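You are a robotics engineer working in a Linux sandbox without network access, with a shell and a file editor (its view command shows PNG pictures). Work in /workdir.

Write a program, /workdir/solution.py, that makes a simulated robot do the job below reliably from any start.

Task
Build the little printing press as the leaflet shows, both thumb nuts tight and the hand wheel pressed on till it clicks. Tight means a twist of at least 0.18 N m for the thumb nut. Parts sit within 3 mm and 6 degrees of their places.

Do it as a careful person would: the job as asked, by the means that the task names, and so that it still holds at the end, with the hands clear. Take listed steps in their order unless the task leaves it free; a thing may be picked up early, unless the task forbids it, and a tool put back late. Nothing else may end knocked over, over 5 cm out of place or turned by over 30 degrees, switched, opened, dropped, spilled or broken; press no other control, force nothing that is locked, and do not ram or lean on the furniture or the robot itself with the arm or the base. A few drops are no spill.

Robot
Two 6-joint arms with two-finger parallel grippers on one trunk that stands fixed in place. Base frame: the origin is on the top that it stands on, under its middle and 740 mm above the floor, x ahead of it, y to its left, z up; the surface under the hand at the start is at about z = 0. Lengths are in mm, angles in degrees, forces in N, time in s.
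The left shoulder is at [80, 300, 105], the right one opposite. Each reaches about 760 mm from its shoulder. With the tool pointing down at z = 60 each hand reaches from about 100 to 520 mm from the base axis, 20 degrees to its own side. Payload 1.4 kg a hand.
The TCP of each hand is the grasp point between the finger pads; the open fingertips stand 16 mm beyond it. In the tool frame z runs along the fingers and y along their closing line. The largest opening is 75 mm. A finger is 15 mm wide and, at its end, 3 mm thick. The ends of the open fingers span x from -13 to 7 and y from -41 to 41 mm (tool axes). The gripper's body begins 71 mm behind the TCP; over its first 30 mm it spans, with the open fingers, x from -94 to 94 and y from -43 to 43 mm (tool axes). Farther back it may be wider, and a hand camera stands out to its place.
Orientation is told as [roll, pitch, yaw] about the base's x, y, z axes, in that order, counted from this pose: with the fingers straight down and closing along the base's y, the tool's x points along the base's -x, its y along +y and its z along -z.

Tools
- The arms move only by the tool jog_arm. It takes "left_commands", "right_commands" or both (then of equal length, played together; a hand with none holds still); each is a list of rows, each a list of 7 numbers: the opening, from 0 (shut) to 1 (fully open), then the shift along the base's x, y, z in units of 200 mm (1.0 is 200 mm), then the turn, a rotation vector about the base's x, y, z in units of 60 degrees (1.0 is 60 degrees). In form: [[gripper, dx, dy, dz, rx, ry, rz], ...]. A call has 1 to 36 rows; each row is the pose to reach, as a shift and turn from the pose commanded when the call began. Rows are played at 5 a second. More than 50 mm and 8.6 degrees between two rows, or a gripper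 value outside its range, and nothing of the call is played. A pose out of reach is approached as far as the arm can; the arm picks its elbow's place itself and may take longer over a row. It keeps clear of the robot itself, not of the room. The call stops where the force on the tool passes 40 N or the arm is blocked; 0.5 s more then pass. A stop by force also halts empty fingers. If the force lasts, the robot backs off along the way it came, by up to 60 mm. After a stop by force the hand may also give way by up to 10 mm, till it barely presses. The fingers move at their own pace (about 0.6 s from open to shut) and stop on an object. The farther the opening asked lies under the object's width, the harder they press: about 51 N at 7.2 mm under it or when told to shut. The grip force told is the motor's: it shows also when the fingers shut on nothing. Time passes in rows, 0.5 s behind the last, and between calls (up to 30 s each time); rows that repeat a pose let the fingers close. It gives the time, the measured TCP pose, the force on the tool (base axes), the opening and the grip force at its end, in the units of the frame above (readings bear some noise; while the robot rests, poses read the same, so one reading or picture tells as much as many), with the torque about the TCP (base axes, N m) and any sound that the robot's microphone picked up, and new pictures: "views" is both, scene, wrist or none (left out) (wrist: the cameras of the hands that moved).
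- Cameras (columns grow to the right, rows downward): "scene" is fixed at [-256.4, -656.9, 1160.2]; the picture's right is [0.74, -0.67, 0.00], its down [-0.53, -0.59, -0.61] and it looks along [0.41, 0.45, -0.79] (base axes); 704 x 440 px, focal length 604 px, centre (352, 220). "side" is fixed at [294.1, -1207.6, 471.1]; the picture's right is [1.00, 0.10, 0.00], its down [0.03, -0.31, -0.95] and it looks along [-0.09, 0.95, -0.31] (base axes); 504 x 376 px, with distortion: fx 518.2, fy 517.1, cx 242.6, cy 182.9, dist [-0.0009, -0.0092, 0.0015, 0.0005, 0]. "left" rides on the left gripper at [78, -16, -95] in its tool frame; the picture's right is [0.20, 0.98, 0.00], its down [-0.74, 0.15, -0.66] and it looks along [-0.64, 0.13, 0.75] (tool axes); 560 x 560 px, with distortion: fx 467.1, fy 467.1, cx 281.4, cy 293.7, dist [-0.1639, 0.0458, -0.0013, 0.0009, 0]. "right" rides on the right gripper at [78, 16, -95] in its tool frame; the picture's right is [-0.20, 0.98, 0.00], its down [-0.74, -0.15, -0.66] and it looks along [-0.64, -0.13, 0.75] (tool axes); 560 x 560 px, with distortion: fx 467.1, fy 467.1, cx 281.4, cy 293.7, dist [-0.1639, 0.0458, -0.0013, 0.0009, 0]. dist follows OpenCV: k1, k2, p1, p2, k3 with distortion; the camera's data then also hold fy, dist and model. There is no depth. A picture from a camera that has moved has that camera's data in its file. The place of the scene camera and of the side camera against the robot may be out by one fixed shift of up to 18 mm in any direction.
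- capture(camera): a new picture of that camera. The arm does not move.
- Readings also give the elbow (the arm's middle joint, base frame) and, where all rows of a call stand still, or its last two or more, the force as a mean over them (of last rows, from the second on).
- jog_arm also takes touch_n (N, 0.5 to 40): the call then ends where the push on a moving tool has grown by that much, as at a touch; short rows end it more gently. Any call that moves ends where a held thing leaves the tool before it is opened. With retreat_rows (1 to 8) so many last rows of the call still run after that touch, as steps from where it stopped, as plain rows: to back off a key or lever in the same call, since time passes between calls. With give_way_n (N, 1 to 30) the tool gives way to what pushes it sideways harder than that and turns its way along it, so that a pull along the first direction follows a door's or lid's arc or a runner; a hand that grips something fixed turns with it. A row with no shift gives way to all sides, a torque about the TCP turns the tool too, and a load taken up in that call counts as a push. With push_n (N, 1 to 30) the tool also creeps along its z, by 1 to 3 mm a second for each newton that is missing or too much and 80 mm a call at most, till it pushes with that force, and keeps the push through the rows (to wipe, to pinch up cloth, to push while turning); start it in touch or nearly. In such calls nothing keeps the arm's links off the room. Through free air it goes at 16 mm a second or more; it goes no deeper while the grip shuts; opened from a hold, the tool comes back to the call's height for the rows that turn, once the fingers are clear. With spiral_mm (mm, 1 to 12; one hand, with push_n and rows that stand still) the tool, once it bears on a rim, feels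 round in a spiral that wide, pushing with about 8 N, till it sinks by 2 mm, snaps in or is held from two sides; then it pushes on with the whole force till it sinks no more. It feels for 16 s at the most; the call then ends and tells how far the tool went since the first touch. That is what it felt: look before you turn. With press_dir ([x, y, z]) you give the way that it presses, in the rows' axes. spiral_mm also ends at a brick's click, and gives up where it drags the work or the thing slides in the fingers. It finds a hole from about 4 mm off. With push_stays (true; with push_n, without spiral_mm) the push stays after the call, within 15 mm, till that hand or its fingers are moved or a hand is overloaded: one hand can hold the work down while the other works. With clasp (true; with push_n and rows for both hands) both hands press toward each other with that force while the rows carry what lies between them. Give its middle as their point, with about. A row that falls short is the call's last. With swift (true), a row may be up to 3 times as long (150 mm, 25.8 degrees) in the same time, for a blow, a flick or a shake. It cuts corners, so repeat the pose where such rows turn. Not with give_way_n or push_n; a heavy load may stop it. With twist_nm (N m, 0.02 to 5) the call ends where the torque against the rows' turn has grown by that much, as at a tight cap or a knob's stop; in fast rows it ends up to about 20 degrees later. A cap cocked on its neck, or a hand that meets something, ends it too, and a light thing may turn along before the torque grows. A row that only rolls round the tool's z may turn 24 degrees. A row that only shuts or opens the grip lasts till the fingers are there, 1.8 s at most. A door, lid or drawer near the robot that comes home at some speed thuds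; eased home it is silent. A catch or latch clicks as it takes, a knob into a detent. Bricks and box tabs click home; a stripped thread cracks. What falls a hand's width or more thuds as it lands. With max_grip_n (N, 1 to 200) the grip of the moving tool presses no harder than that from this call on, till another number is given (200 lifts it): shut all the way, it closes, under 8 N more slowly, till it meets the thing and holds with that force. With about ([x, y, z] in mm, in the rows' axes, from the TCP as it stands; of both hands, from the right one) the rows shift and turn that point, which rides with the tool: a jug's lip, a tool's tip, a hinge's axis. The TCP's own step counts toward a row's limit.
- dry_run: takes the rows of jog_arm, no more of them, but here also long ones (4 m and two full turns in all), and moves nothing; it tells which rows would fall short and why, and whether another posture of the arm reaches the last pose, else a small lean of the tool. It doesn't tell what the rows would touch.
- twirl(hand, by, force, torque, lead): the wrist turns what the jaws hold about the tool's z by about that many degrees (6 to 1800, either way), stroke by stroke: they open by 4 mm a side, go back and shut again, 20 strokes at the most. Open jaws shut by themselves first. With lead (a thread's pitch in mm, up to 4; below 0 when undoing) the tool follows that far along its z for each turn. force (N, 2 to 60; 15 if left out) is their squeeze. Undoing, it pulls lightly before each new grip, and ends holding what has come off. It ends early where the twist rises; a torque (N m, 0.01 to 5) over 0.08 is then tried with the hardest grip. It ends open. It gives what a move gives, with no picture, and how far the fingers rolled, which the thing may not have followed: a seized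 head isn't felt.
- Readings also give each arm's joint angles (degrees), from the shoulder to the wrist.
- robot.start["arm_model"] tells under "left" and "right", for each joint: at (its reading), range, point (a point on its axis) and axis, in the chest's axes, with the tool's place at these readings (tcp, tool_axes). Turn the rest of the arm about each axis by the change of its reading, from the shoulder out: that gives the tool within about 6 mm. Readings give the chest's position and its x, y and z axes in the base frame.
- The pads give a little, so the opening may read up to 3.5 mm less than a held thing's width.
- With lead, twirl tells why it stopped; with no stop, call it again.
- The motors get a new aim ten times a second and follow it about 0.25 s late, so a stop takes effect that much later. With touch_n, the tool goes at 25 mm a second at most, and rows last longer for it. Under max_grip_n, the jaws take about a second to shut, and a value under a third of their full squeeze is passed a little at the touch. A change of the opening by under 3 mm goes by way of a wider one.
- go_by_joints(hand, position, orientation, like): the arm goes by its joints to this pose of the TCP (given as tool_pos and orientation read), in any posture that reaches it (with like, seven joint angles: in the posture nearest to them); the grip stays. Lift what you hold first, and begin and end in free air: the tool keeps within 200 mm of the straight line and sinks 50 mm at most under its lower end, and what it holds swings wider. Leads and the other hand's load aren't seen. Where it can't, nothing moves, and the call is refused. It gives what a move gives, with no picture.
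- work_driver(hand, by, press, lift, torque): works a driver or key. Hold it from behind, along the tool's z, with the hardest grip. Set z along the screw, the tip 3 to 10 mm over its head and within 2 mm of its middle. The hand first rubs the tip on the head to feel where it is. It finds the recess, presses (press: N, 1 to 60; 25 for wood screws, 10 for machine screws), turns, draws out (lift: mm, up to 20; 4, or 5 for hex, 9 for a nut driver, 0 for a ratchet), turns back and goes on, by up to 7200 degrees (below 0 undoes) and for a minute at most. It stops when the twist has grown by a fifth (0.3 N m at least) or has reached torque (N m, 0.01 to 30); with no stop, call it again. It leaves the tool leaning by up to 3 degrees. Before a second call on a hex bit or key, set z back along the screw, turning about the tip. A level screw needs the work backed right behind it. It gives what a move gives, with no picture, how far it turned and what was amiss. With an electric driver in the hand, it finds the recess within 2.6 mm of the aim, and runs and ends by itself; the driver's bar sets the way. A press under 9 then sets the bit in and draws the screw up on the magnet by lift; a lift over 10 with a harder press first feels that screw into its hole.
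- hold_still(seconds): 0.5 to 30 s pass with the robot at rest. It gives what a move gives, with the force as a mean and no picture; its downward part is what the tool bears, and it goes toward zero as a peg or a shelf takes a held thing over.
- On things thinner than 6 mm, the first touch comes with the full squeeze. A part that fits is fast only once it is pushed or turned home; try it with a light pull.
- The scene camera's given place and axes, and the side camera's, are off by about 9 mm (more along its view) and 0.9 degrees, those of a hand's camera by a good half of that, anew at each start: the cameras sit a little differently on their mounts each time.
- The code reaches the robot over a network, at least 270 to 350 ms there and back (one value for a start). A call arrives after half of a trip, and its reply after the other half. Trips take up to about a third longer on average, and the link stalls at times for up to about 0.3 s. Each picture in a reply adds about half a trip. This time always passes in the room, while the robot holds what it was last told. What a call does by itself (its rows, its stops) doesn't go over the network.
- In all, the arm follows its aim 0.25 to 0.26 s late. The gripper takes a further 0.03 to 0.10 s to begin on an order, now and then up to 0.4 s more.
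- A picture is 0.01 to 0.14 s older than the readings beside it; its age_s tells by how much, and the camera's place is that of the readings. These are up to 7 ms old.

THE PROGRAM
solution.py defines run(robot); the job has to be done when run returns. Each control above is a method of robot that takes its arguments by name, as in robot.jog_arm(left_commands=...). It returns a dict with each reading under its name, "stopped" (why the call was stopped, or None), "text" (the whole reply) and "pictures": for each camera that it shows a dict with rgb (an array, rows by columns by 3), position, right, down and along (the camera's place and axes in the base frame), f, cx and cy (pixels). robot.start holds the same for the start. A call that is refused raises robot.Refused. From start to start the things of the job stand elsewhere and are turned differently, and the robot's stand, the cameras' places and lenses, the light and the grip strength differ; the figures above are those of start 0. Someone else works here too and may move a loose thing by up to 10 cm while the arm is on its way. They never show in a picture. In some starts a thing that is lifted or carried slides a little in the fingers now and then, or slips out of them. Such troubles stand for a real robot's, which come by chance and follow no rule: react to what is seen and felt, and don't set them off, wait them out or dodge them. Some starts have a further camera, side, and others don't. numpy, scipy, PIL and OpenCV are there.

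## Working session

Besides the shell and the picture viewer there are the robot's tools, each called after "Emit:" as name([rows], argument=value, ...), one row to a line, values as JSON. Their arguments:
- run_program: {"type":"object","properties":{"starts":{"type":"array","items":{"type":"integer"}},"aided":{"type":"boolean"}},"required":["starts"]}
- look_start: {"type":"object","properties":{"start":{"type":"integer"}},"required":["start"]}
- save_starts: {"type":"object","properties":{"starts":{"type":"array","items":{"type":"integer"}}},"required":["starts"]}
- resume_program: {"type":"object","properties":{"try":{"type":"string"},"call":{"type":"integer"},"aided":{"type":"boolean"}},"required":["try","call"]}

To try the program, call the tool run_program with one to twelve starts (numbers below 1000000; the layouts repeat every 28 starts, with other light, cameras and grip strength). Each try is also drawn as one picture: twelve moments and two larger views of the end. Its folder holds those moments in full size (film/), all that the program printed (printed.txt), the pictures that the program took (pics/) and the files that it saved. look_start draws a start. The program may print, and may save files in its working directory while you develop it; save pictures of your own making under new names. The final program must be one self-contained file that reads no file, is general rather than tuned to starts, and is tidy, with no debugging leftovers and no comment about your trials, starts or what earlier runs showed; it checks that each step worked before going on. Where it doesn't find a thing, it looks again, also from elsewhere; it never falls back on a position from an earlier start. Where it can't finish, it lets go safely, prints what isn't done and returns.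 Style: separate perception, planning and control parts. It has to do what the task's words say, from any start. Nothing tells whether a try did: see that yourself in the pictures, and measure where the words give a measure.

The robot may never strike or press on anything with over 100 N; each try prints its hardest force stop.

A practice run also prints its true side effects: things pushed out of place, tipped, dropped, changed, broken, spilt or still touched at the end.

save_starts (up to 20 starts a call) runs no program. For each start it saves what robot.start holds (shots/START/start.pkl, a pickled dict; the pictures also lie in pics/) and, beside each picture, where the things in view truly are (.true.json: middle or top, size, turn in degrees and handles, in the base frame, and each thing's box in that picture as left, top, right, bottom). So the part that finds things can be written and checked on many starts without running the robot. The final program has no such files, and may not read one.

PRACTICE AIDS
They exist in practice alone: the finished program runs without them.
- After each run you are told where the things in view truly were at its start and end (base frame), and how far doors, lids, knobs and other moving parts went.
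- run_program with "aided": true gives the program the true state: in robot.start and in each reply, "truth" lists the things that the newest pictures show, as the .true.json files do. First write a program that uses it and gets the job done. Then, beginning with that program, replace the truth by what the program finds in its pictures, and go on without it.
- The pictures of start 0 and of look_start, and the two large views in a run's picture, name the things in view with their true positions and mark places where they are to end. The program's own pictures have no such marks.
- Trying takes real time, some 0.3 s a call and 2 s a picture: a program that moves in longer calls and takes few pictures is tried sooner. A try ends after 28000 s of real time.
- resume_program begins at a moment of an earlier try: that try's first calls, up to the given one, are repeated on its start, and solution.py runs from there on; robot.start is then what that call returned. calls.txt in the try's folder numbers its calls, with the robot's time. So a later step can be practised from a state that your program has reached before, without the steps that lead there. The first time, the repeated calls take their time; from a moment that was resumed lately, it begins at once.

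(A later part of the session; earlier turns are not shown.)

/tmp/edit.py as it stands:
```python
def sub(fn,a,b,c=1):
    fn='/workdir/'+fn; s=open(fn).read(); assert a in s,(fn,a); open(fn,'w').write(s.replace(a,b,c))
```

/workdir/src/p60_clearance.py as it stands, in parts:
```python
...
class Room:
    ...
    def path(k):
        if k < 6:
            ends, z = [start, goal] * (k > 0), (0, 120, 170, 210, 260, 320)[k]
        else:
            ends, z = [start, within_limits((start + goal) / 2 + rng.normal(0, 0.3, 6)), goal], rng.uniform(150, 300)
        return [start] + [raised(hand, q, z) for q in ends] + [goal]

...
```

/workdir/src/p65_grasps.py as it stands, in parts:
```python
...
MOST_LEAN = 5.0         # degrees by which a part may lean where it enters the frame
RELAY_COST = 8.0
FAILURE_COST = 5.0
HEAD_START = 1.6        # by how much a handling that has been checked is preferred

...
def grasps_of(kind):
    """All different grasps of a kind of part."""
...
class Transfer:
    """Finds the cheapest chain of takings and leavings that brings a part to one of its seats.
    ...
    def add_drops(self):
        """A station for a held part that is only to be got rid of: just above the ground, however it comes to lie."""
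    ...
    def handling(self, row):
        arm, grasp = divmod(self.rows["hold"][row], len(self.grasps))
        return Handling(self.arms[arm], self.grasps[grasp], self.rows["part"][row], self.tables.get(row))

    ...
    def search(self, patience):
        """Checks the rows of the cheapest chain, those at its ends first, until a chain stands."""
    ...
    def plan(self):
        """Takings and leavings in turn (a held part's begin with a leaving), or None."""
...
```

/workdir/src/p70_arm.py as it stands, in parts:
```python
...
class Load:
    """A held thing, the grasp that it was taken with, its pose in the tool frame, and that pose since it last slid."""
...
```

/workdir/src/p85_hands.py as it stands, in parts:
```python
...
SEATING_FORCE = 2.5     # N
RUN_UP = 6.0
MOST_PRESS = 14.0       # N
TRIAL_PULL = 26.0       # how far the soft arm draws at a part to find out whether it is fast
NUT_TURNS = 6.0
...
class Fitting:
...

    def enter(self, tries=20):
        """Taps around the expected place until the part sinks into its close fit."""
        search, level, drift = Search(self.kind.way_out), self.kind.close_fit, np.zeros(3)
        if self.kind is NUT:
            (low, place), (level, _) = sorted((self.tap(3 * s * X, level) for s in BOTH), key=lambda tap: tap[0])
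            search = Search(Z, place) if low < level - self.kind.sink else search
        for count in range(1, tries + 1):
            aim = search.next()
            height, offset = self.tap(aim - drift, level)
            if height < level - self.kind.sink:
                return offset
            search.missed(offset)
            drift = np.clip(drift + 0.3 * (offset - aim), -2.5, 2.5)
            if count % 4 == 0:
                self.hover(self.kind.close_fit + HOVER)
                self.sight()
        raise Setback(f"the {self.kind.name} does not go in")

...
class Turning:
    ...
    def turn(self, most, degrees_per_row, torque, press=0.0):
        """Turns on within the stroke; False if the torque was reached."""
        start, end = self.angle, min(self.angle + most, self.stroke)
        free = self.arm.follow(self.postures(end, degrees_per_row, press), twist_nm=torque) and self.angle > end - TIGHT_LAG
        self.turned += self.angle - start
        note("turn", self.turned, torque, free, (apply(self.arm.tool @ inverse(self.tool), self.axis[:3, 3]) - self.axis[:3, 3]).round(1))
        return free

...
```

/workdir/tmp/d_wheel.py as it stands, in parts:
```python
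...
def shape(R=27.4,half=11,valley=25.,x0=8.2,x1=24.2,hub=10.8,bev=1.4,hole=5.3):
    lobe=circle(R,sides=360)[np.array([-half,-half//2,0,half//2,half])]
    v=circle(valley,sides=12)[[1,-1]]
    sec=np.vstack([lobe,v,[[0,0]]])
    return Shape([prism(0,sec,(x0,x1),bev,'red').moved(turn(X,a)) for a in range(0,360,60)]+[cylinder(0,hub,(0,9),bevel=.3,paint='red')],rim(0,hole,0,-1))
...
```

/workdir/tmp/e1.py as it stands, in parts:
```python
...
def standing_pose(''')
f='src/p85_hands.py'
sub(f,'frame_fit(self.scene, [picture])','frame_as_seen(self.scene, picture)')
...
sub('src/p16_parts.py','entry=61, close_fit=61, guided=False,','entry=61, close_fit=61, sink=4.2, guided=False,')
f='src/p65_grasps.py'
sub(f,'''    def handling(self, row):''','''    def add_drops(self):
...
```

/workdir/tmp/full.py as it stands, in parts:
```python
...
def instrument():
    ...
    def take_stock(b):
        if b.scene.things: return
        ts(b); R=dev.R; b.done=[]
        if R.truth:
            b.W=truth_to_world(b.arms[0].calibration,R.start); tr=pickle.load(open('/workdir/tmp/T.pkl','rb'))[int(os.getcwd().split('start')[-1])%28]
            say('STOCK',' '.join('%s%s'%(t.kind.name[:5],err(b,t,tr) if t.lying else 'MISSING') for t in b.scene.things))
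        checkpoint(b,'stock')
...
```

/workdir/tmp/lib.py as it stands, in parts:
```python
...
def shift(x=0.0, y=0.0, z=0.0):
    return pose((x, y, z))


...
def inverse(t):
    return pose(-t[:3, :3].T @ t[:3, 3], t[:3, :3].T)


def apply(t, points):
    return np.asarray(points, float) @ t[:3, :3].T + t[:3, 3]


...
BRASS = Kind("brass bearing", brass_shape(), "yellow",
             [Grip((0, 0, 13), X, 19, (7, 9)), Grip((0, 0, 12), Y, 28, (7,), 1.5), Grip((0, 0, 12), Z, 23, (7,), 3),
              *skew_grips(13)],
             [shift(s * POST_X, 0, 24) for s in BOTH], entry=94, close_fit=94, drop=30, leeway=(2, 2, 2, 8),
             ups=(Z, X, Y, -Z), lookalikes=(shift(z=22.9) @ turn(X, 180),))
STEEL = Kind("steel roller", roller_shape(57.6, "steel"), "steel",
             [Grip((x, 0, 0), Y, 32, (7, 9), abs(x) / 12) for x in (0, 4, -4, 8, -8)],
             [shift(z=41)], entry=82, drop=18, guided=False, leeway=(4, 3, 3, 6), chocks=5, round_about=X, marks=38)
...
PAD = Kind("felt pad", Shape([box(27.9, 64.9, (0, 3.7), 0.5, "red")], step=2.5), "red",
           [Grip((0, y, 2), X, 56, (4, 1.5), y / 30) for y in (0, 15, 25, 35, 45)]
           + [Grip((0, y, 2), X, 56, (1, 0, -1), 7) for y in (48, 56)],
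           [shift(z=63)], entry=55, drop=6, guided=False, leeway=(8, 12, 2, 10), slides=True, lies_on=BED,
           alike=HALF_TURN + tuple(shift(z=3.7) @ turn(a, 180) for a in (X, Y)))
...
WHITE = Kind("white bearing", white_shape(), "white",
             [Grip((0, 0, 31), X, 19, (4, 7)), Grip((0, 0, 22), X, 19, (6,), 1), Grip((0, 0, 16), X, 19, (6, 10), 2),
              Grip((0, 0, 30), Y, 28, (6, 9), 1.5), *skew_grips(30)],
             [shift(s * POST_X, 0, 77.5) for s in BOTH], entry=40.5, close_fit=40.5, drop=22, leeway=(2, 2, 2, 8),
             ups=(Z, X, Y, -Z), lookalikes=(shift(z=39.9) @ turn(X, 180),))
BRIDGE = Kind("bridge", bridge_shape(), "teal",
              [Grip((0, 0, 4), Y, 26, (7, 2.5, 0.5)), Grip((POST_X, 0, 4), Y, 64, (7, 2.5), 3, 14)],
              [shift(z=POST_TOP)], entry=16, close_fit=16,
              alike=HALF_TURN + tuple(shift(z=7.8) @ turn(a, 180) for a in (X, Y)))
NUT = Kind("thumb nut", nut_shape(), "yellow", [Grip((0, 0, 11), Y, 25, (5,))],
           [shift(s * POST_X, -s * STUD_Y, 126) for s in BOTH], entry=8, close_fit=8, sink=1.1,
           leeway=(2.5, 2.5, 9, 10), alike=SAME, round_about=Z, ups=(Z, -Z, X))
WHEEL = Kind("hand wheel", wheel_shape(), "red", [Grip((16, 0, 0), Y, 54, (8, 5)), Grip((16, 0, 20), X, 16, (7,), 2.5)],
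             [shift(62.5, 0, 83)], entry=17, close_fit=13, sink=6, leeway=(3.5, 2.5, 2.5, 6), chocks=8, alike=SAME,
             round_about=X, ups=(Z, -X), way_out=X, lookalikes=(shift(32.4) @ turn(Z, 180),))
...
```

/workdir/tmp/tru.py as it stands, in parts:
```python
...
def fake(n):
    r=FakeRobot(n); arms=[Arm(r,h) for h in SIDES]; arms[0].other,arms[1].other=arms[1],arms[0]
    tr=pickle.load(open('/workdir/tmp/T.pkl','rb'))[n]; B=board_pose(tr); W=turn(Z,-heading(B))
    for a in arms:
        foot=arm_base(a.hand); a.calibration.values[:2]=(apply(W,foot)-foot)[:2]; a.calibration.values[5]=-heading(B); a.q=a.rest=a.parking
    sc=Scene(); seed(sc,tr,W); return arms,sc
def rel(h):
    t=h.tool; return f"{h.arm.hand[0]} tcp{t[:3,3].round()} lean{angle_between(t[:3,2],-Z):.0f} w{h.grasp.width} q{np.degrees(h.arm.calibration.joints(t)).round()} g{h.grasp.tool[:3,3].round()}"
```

```bash
cd /workdir; export OMP_NUM_THREADS=1; python3 - <<'E'
import sys; sys.path.insert(0,'/workdir/tmp')
from edit import sub
sub('src/p65_grasps.py','RELAY_COST = 8.0\n','RELAY_COST = 8.0\nDROP_COST = 30.0\n')
sub('src/p85_hands.py','def enter(self, tries=20):','def enter(self):')
sub('src/p85_hands.py','range(1, tries + 1)','range(1, MOST_TAPS + 1)')
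sub('src/p85_hands.py','RUN_UP = 6.0\n','RUN_UP = 6.0\nMOST_TAPS = 20\n')
E
python3 build.py; cat tmp/mock1.py tmp/tru.py tmp/t1.py tmp/full.py; (timeout 500 python3 tmp/mock1.py 3 > tmp/mock.out 2>&1 &) ; timeout 500 python3 tmp/t1.py 2>&1 | cut -c1-160 | tail -32; tail -15 tmp/mock.out | cut -c1-200
```

```text
"""Offline smoke test of the whole build with faked fits. usage: mock1.py layout"""
from mock import *
import full
class Mock0(Mock):
    def __init__(s,n):
        s.n=n; s.st=pickle.load(open(f'/workdir/shots/{n%28}/start.pkl','rb')); s.truth=pickle.load(open('/workdir/tmp/T.pkl','rb'))[n%28]; s.start=dict(s.st,truth=s.truth)
        s.p={h:forward(h,np.radians([20*SIDES[h],-35,105,70,0,0])) for h in SIDES}; s.o={h:75 for h in SIDES}
m=Mock0(int(sys.argv[1])); d=f'/tmp/mock_start{m.n}'; os.makedirs(d,exist_ok=True); os.chdir(d); open('dev.txt','w')
Calibration.sight=lambda *a:None
lib.fit_shape=lambda shape,guess,pictures,prior,*a,**k: Fit(guess,.8,100,prior)
lib.settle_pose=lambda th,*a: Fit(th.pose,.8,100); lib.paint_match=lambda *a:1.0
def ts(b):
    arms,b.scene=fake(m.n%28)
    for a,f in zip(b.arms,arms): a.calibration=f.calibration; a.q=a.rest=a.sent=a.parking
Workplace.take_stock=ts
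so=Arm.set_opening
def set_opening(s,o):
    so(s,o)
    if o==0: s.opening=m.o[s.hand]=sys._getframe(1).f_locals['grasp'].width if 'grasp' in sys._getframe(1).f_locals else s.load.grasp.width if s.load else 25
Arm.set_opening=set_opening
jog=m.jog_arm; cnt=[0]
def jog2(**k):
    o=dict(m.o); jog(**k)
    for h in SIDES:
        if m.o[h]==0: m.o[h]=o[h]
    r=m.reply()
    if 'twist_nm' in k:
        cnt[0]+=1
        if cnt[0]%6>2: r['stopped']='torque'
    if sys._getframe(4).f_code.co_name=='press_on': r['heard']='snap'
    return r
m.jog_arm=jog2
Fitting.enter=lambda s:(s.tap(np.zeros(3),s.kind.close_fit),np.zeros(3))[1]
dev.flush=lambda:keep.clear(); full.flush=dev.flush
full.full(m); os.system("grep -E '!!|CRASH|PRINT|Error|File|NOWAY|^  z' dev.txt | cut -c1-300")
import sys,pickle,time; sys.path.insert(0,'/workdir/tmp')
from lib import *
np.set_printoptions(precision=2,suppress=True,linewidth=200)
NAMES={'press frame':FRAME,'brass lower bearing':BRASS,'white upper bearing':WHITE,'steel roller':STEEL,'black rubber roller':BLACK,'press bed':BED,'red felt pad':PAD,'teal top bridge':BRIDGE,'thumb nut':NUT,'red hand wheel':WHEEL}
OFF={FRAME:shift(z=-67),BRASS:shift(z=-11.6),WHITE:shift(z=-20),NUT:shift(z=-8),STEEL:turn(Z,90),BLACK:turn(Z,90)@shift(-10),BRIDGE:shift(z=-4),PAD:shift(z=-2),BED:shift(z=-11),WHEEL:turn(Z,-90)@shift(-12.5)}
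def truth_things(tr,W=np.eye(4)):
    return [Thing(NAMES[t['name']],W@shift(*t['centre'])@turn(Z,t['yaw'])@OFF[NAMES[t['name']]]) for t in tr if t['name'] in NAMES]
def board_pose(tr):
    b=[t for t in tr if t['name']=='grey work board'][0]; return shift(*b['centre'][:2],0)@turn(Z,b['yaw']+90)
def seed(scene,tr,W):
    scene.things=truth_things(tr,W); B=W@board_pose(tr); c=B[:2,3]
    scene.board=np.array([c-(270,460),c+(270,460)])
    scene.fixtures=[(MAST,W),(LEAFLET,B@shift(66,0,6))]
    scene.rests=[(t.kind,t.pose) for t in scene.things if t.kind in (STEEL,BLACK,PAD,BRIDGE,WHEEL,BED)]
    scene.wood=np.array([apply(B,(x,y,0))[:2] for x in (-102,22) for y in range(325,400,4)])
    wall=max(645,apply(board_pose(tr),[(-270,460,0),(270,460,0)])[:,1].max()+72); right=min([scene.board[0,1]-95]+[t.middle[1]-120 for t in scene.things])
    scene.bounds=[(block((-10,400),1200,(0,900)),shift(scene.board[1,0])),(block(900,(-15,400),(0,900)),W@shift(y=wall)),(block((130,900),(-600,0),(0,130)),shift(y=right))]
class FakeRobot:
    def __init__(s,n): s.start=pickle.load(open(f'/workdir/shots/{n}/start.pkl','rb'))
def fake(n):
    r=FakeRobot(n); arms=[Arm(r,h) for h in SIDES]; arms[0].other,arms[1].other=arms[1],arms[0]
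    tr=pickle.load(open('/workdir/tmp/T.pkl','rb'))[n]; B=board_pose(tr); W=turn(Z,-heading(B))
    for a in arms:
        foot=arm_base(a.hand); a.calibration.values[:2]=(apply(W,foot)-foot)[:2]; a.calibration.values[5]=-heading(B); a.q=a.rest=a.parking
    sc=Scene(); seed(sc,tr,W); return arms,sc
def rel(h):
    t=h.tool; return f"{h.arm.hand[0]} tcp{t[:3,3].round()} lean{angle_between(t[:3,2],-Z):.0f} w{h.grasp.width} q{np.degrees(h.arm.calibration.joints(t)).round()} g{h.grasp.tool[:3,3].round()}"
from tru import *
from multiprocessing import Pool
V='-v' in sys.argv
def one(n):
    arms,sc=fake(n); out='%2d rL%d '%(n,np.linalg.norm((sc.frame.pose[:3,3]-arm_base('left'))[:2])); t0=time.time(); det=[]
    for kind in (BRASS,STEEL,BED,PAD,BLACK,WHITE,BRIDGE,NUT,WHEEL):
        things=[t for t in sc.things if t.kind is kind]
        while len(things)<len(kind.seats): things.append(Thing(kind,shift(200,-130,6))); sc.things.append(things[-1])
        for th in things:
            filled=[(t.kind,t.seat) for t in sc.built()]
            tbs=[SeatTable(kind,s,filled) for s in kind.seats if not any(k is kind and s is z for k,z in filled)]
            tr=Transfer(arms,sc,th,tbs); pl=tr.plan(); seat=tbs[0].seat
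            if pl is None: out+=' %s:NONE'%kind.name[:3].upper()
            else:
                tb=pl[-1].table; seat=tb.seat
                h,c=tb.release(inverse(sc.frame.pose)@pl[-1].tool,pl[-1].grasp.width)
                out+=' %s:%s%d/%d/%.0f%s'%(kind.name[:3],''.join(x.arm.hand[0].upper() if x.grasp.skew else x.arm.hand[0] for x in pl[::2]),angle_between(pl[-1].tool[:3,2],-Z),h,c,'*'*(pl[-1].grasp.cost>2.4)) if len(pl)>2 or pl[-1].grasp.cost>2.4 or V or kind in (STEEL,BLACK,WHITE) else ''
                if kind is NUT:
                    st=plan_strokes([Room(a,sc,[th],a.other.parking) for a in arms],sc.frame.pose@seat); out+=' (%s)'%(st and '%s%d/%d'%(st.arm.hand[0],st.angle,angle_between(st.tool[:3,2],-Z)))
            th.pose=sc.frame.pose@seat; th.seat=seat
        if kind in (PAD,WHITE,WHEEL):
            hs=[Transfer(arms,sc,t,[]).taking() for t in sc.built() if t.kind.slides]
            out+=' <%s>'%','.join('%s%d'%(h.arm.hand[0],angle_between(h.tool[:3,2],-Z)) if h else 'NO' for h in hs)
    return out+' %ds'%(time.time()-t0)
if __name__=='__main__':
    with Pool(2) as p:
        for o in p.imap(one,[int(a) for a in sys.argv[1:] if a[0]!='-'] or range(28)): print(o,flush=True)
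"""Instrumented full run."""
from dev import *
import dev,resource,noway
def frame_table(tr):
    T=truth_things(tr); f=[t for t in T if t.kind is FRAME]
    if not f: return 'no frame in truth'
    out=[]
    for t,raw in zip(T,[t for t in tr if t['name'] in NAMES]):
        if t.kind is FRAME: continue
        l=inverse(f[0].pose)@t.pose
        if t.kind is BLACK: l=l@shift(10)@shift(-10)
        mid=apply(inverse(f[0].pose),raw['centre'])
        s=min(t.kind.seats,key=lambda s:np.linalg.norm(mid-apply(s,t.kind.middle))); d=mid-apply(s,t.kind.middle)
        yaw=0 if t.kind is NUT else wrap(heading(l),180)
        out.append('%s%s/%.0f/%s'%(t.kind.name[:5],d.round(1).tolist(),yaw,raw.get('tilt')) if np.linalg.norm(d)<40 else t.kind.name[:5]+':loose')
    return ' '.join(out).replace(', ',',')
def instrument():
    noway.hook(say)
    ts=Builder.take_stock
    def take_stock(b):
        if b.scene.things: return
        ts(b); R=dev.R; b.done=[]
        if R.truth:
            b.W=truth_to_world(b.arms[0].calibration,R.start); tr=pickle.load(open('/workdir/tmp/T.pkl','rb'))[int(os.getcwd().split('start')[-1])%28]
            say('STOCK',' '.join('%s%s'%(t.kind.name[:5],err(b,t,tr) if t.lying else 'MISSING') for t in b.scene.things))
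        checkpoint(b,'stock')
    Builder.take_stock=take_stock
    bi=Builder.build_in
    def build_in(b,th):
        if th in b.done: return
        name=th.kind.name.split()[0]+str(sum(t.kind is th.kind for t in b.done)); say('BEGIN',name)
        bi(b,th); b.done.append(th)
        say('DONE',name,dev.R.truth and seat_err(b,th),'rss',resource.getrusage(0).ru_maxrss//1024); checkpoint(b,name)
    Builder.build_in=build_in
    lk=Workplace.look
    def look(b,arm):
        if len(keep)>8: flush()
        p=lk(b,arm); p_last[0]=p.num; return p
    Workplace.look=look
    lib.note=lambda *a: say(' p%d'%p_last[0],*[round(x,2) if isinstance(x,float) else x.round(1) if isinstance(x,np.ndarray) else x for x in a])
p_last=[0]
def full(robot,resume=None):
    R=begin(robot); instrument()
    try:
        b=restore(*resume) if resume else Builder(R)
        b.build()
    except Exception: say('CRASH',traceback.format_exc())
    try:
        R.capture(camera='scene'); say('END',R.truth and frame_table(R.truth))
    except Exception: say('CRASH',traceback.format_exc())
    finish()
 0 rL324  ste:l26/10/3 <l7,l0> bla:r22/0/7 whi:r22/1/5 whi:r29/1/4 <l7,l0> (l150/7) (l40/15) <l7,l0> 34s
 1 rL226  ste:l26/10/3 <l0,l0> bla:r16/0/3 whi:r22/1/5 whi:r29/1/4 <l0,l0> (l150/0) (l130/7) <l0,l0> 34s
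 2 rL306  bra:ll7/15/4 ste:l26/10/3 <l7,l0> bla:rl14/0/7 whi:l15/1/3 whi:l7/10/4 <l7,l0> (l150/0) (l30/7) han:l0/0/3* <l7,l0> 25s
 3 rL311  bra:Ll14/18/5 bra:lr22/27/4 ste:l26/10/3 fel:l14/3/3* <l7,l0> bla:r16/0/3 whi:l7/10/4 whi:r29/1/4 <l7,l0> bri:rl14/0/8 (l80/7) (l150/0) <l7,l0> 27s
 4 rL362  ste:l26/10/3 <l0,l0> bla:l15/0/7 whi:l22/1/5 whi:l22/1/5 <l0,l0> bri:rl22/0/4 thu:rl15/0/5 (l100/7) (l40/15) han:rl7/0/7 <l0,l7> 14s
 5 rL364  ste:l26/10/3 <l0,l7> bla:l16/1/3 whi:l22/1/5 whi:l22/1/5 <l0,l7> (l60/15) (l40/7) han:rl0/0/8 <l0,l7> 21s
 6 rL206  ste:l21/12/3 fel:l14/3/3* <l0,l0> bla:rl14/0/7 whi:r22/1/5 whi:r37/1/4 <l0,l0> (l150/0) (l120/7) han:rl37/0/3* <l0,l0> 19s
 7 rL325  ste:l26/10/3 bed:l29/0/8* <l0,l0> bla:l7/0/3 whi:r29/1/4 whi:l22/1/5 <l0,l0> (l150/7) (l30/7) han:r67/0/3* <l0,l0> 9s
 8 rL348  ste:l26/10/3 <l7,l0> bla:l15/0/7 whi:l15/1/6 whi:l22/1/5 <l7,l0> bri:rl14/0/8 (l150/7) (l30/15) <l7,l0> 9s
 9 rL275  ste:l26/10/3 <l0,l0> bla:r41/4/3 whi:l14/1/6 whi:rl15/1/6 <l0,l0> (l150/7) (l150/0) <l0,l0> 11s
10 rL338  bra:rl0/12/4 ste:l26/10/3 <l7,l0> bla:r16/0/3 whi:r22/1/5 whi:r22/1/5 <l7,l0> bri:rl14/0/8 (l150/0) (r50/22) <l7,l0> 13s
11 rL254  ste:l21/12/3 fel:l14/3/3* <l0,l0> bla:l15/0/7 whi:l37/1/4 whi:rl15/1/6 <l0,l0> (l150/7) (l150/0) han:rl7/0/7 <l0,l0> 9s
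12 rL204  ste:l26/18/3 <l0,l0> bla:r37/1/3 whi:l15/1/6 whi:ll15/1/6 <l0,l0> (l110/7) (l150/0) <l0,l0> 11s
13 rL181  ste:l21/13/3 fel:l14/3/3* <l0,l0> bla:l0/4/3 whi:l15/1/6 whi:l15/1/6 <l0,l0> (l140/7) (l130/7) han:rl0/0/8 <l0,l0> 10s
14 rL348  ste:l26/10/3 <l7,l0> bla:l15/0/7 whi:l15/1/6 whi:l22/1/5 <l7,l0> (l70/7) (l30/15) <l7,l0> 11s
15 rL361  bra:ll7/24/4 ste:l26/10/3 <l0,l0> bla:l16/1/3 whi:l15/1/3 whi:l15/1/6 <l0,l0> (l80/7) thu:rl22/0/4 (l50/15) han:l60/1/3* <l0,l7> 13s
16 rL150  bra:lr37/9/3 ste:l26/10/3 fel:l14/3/3* <l0,l0> bla:r21/0/3 whi:l15/1/3 whi:r37/1/4 <l0,l0> bri:rl14/0/8 (l150/0) (l60/22) han:rl7/0/7 <l0,l0> 20s
17 rL282  ste:l26/10/3 bed:l22/0/8* <l0,l0> bla:l15/0/7 whi:l15/1/6 whi:ll15/1/6 <l0,l0> (l150/7) (l150/7) <l0,l0> 45s
18 rL370  ste:l26/10/3 <l7,l7> bla:r22/0/7 whi:r37/1/4 whi:l29/1/4 <l7,l7> (l40/15) (r70/22) <l7,r14> 29s
19 rL387  ste:l26/18/3 <l7,l7> bla:l15/0/7 whi:l15/1/6 whi:l22/1/5 <l7,l7> (l90/7) (l30/15) han:l67/0/3* <l7,r14> 14s
20 rL267  ste:l26/18/3 <l0,l0> bla:l7/0/3 whi:r22/1/5 whi:l15/1/6 <l0,l0> (l150/7) (l150/0) <l0,l0> 10s
21 rL232  ste:l21/12/3 fel:l14/3/3* <l0,l0> bla:l16/0/3 whi:l7/10/4 whi:r37/1/4 <l0,l0> (l150/0) (l120/7) <l0,l0> 11s
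22 rL356  ste:l26/10/3 <l0,l0> bla:l15/0/7 whi:rl15/1/6 whi:l15/1/6 <l0,l0> (l60/7) (l140/7) <l0,l0> 10s
23 rL421  bra:ll22/15/4 ste:l26/18/3 <l7,r14> bla:l22/0/7 whi:l22/1/5 whi:l29/1/4 <l7,r14> (l80/15) (l40/22) han:rl16/0/5 <l7,r14> 10s
24 rL395  ste:l26/10/3 <l7,l7> bla:rl14/0/7 whi:l15/1/6 whi:l22/1/5 <l7,l7> (l40/15) (l30/15) han:rl7/0/8 <l7,l7> 11s
25 rL414  ste:l26/10/3 bed:l29/0/8* <r7,l0> bla:r22/0/7 whi:l14/1/6 whi:r29/1/4 <r7,l0> (l80/15) (r30/22) <r7,l0> 7s
26 rL192  ste:l26/10/3 fel:l14/3/3* <l0,l0> bla:l7/0/3 whi:l0/10/5 whi:rr37/1/4 <l0,l0> bri:rl14/0/8 (l150/0) (l110/15) <l0,l0> 10s
27 rL326  ste:l26/10/3 <l0,l0> bla:rl14/0/7 whi:r37/4/4 whi:l37/1/4 <l0,l0> (l140/7) (l60/7) han:rl0/0/8 <l0,l0> 10s
[56 39/63s] CRASH Traceback (most recent call last):
  File "/workdir/tmp/full.py", line 46, in full
  File "/workdir/tmp/lib.py", line 3152, in build
  File "/workdir/tmp/full.py", line 32, in build_in
  File "/workdir/tmp/lib.py", line 3136, in build_in
  File "/workdir/tmp/lib.py", line 3119, in attempt
  File "/workdir/tmp/lib.py", line 3114, in put_in
  File "/workdir/tmp/lib.py", line 3057, in sits
  File "/workdir/tmp/lib.py", line 2546, in examine
ValueError: The truth value of an array with more than one element is ambiguous. Use a.any() or a.all()
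```

```bash
cd /workdir; export OMP_NUM_THREADS=1; sed -i 's/Fit(guess,.8,100,prior)/Fit(guess,.8,100)/' tmp/mock1.py; (timeout 500 python3 tmp/mock1.py 3 > tmp/mock.out 2>&1 &) ; cat > tmp/t20.py <<'E'
from tru import *
arms,sc=fake(5); rng=np.random.default_rng(1)
for kind in (BRASS,WHITE,NUT,WHEEL,BRIDGE,PAD,STEEL):
    th=[t for t in sc.things if t.kind is kind][0]
    for rep in range(2):
        g=grasps_of(kind)[rng.integers(len(grasps_of(kind)))]
        p=shift(z=5)@turn(Y,rng.uniform(-60,60))@shift(z=-5)@inverse(g.tool)
        a=arms[rep]; a.load=Load(th,replace(g,skew=True),p,p); th.lying=False
        t0=time.time(); tr=Transfer(arms,sc,th,[]); pl=tr.plan()
        tr2=Transfer(arms,sc,th,[]); tr2.add_drops(); r=tr2.search(1500); h=r and tr2.handling(r[0])
        print(kind.name,pl and rel(pl[0])[:40],'| drop',h and rel(h)[:40],h and round(apply(h.part,kind.shape.corners)[:,2].min(),1),round(time.time()-t0))
        a.load=None; th.lying=True
E
python3 tmp/t20.py; sleep 100; cat tmp/mock.out | cut -c1-200
```

```text
brass bearing l tcp[256. 258.  31.] lean0 w23 q[-17.   | drop l tcp[256. 258.  31.] lean0 w23 q[-17.   6.0 1
brass bearing r tcp[ 203. -180.   32.] lean0 w30 q[ 33 | drop r tcp[ 203. -180.   32.] lean0 w30 q[ 33 6.0 1
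white bearing l tcp[323. 315.  32.] lean0 w30 q[  4.   | drop l tcp[323. 315.  32.] lean0 w30 q[  4.   6.0 1
white bearing r tcp[321. -72.  43.] lean21 w33 q[ 42.  | drop r tcp[ 207. -180.   48.] lean0 w33 q[ 32 6.0 0
thumb nut l tcp[251. 255.  30.] lean0 w25 q[-10.   | drop l tcp[251. 255.  30.] lean0 w25 q[-10.   6.0 1
thumb nut r tcp[ 201. -185.   30.] lean0 w25 q[ 32 | drop r tcp[ 201. -185.   30.] lean0 w25 q[ 32 6.0 1
hand wheel l tcp[329. 338.  41.] lean45 w54 q[-24.  | drop l tcp[263. 255.  40.] lean0 w54 q[ -9.   6.0 1
hand wheel r tcp[ 271. -242.   41.] lean18 w54 q[ 4 | drop r tcp[ 265. -250.   43.] lean0 w54 q[ 12 6.0 0
bridge l tcp[241. 519. 109.] lean12 w64 q[ 51.  | drop l tcp[241. 519. 109.] lean12 w64 q[ 51.  6.0 1
bridge r tcp[ 205. -215.   24.] lean1 w26 q[ 42 | drop r tcp[ 200. -210.   25.] lean0 w26 q[ 27 6.0 0
felt pad l tcp[370. 363.  26.] lean25 w56 q[ 11.  | drop l tcp[330. 373.  38.] lean12 w56 q[ 17.  6.0 1
felt pad r tcp[ 254. -164.   48.] lean0 w56 q[ 26 | drop r tcp[ 254. -164.   48.] lean0 w56 q[ 26 6.0 1
steel roller l tcp[217. 490.  28.] lean29 w32 q[ 80.  | drop l tcp[285. 310.  48.] lean0 w32 q[  3.   6.0 1
steel roller r tcp[333. -74.  30.] lean30 w32 q[ 41.  | drop r tcp[ 267. -250.   50.] lean0 w32 q[ 12 6.0 1
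```

```bash
cd /workdir; sleep 20; cat tmp/mock.out | cut -c1-200; tail -3 /tmp/mock_start3/dev.txt | cut -c1-200; pgrep -af mock1; cat solution.py
```

```text
[475 135/142s] BEGIN hand0
[480 137/143s]  p132 examine hand wheel 2 0.8 100 [0. 0. 0. 0. 0. 0.]
[482 138/144s]  p133 examine hand wheel 3 0.8 100 [0. 0. 0. 0. 0. 0.]
13936 timeout 500 python3 tmp/mock1.py 3
import sys; sys.path.insert(0,'/workdir/tmp')
from full import *
lib.ATTEMPTS=4
def run(robot):
    full(robot)
```

```bash
cd /workdir; sleep 30; cat tmp/mock.out | cut -c1-200; tail -3 /tmp/mock_start3/dev.txt | cut -c1-200
```

```text
[526 152/159s] PRINT The press is built.
[526 152/159s]  p145 review felt pad [ 0.  0. -0.] 0.0
[526 152/159s] PRINT The press is built.
[528 152/159s] END brass:loose white:loose brass:loose white:loose steel:loose black:loose bed:loose felt :loose bridg:loose thumb:loose thumb:loose hand :loose
```

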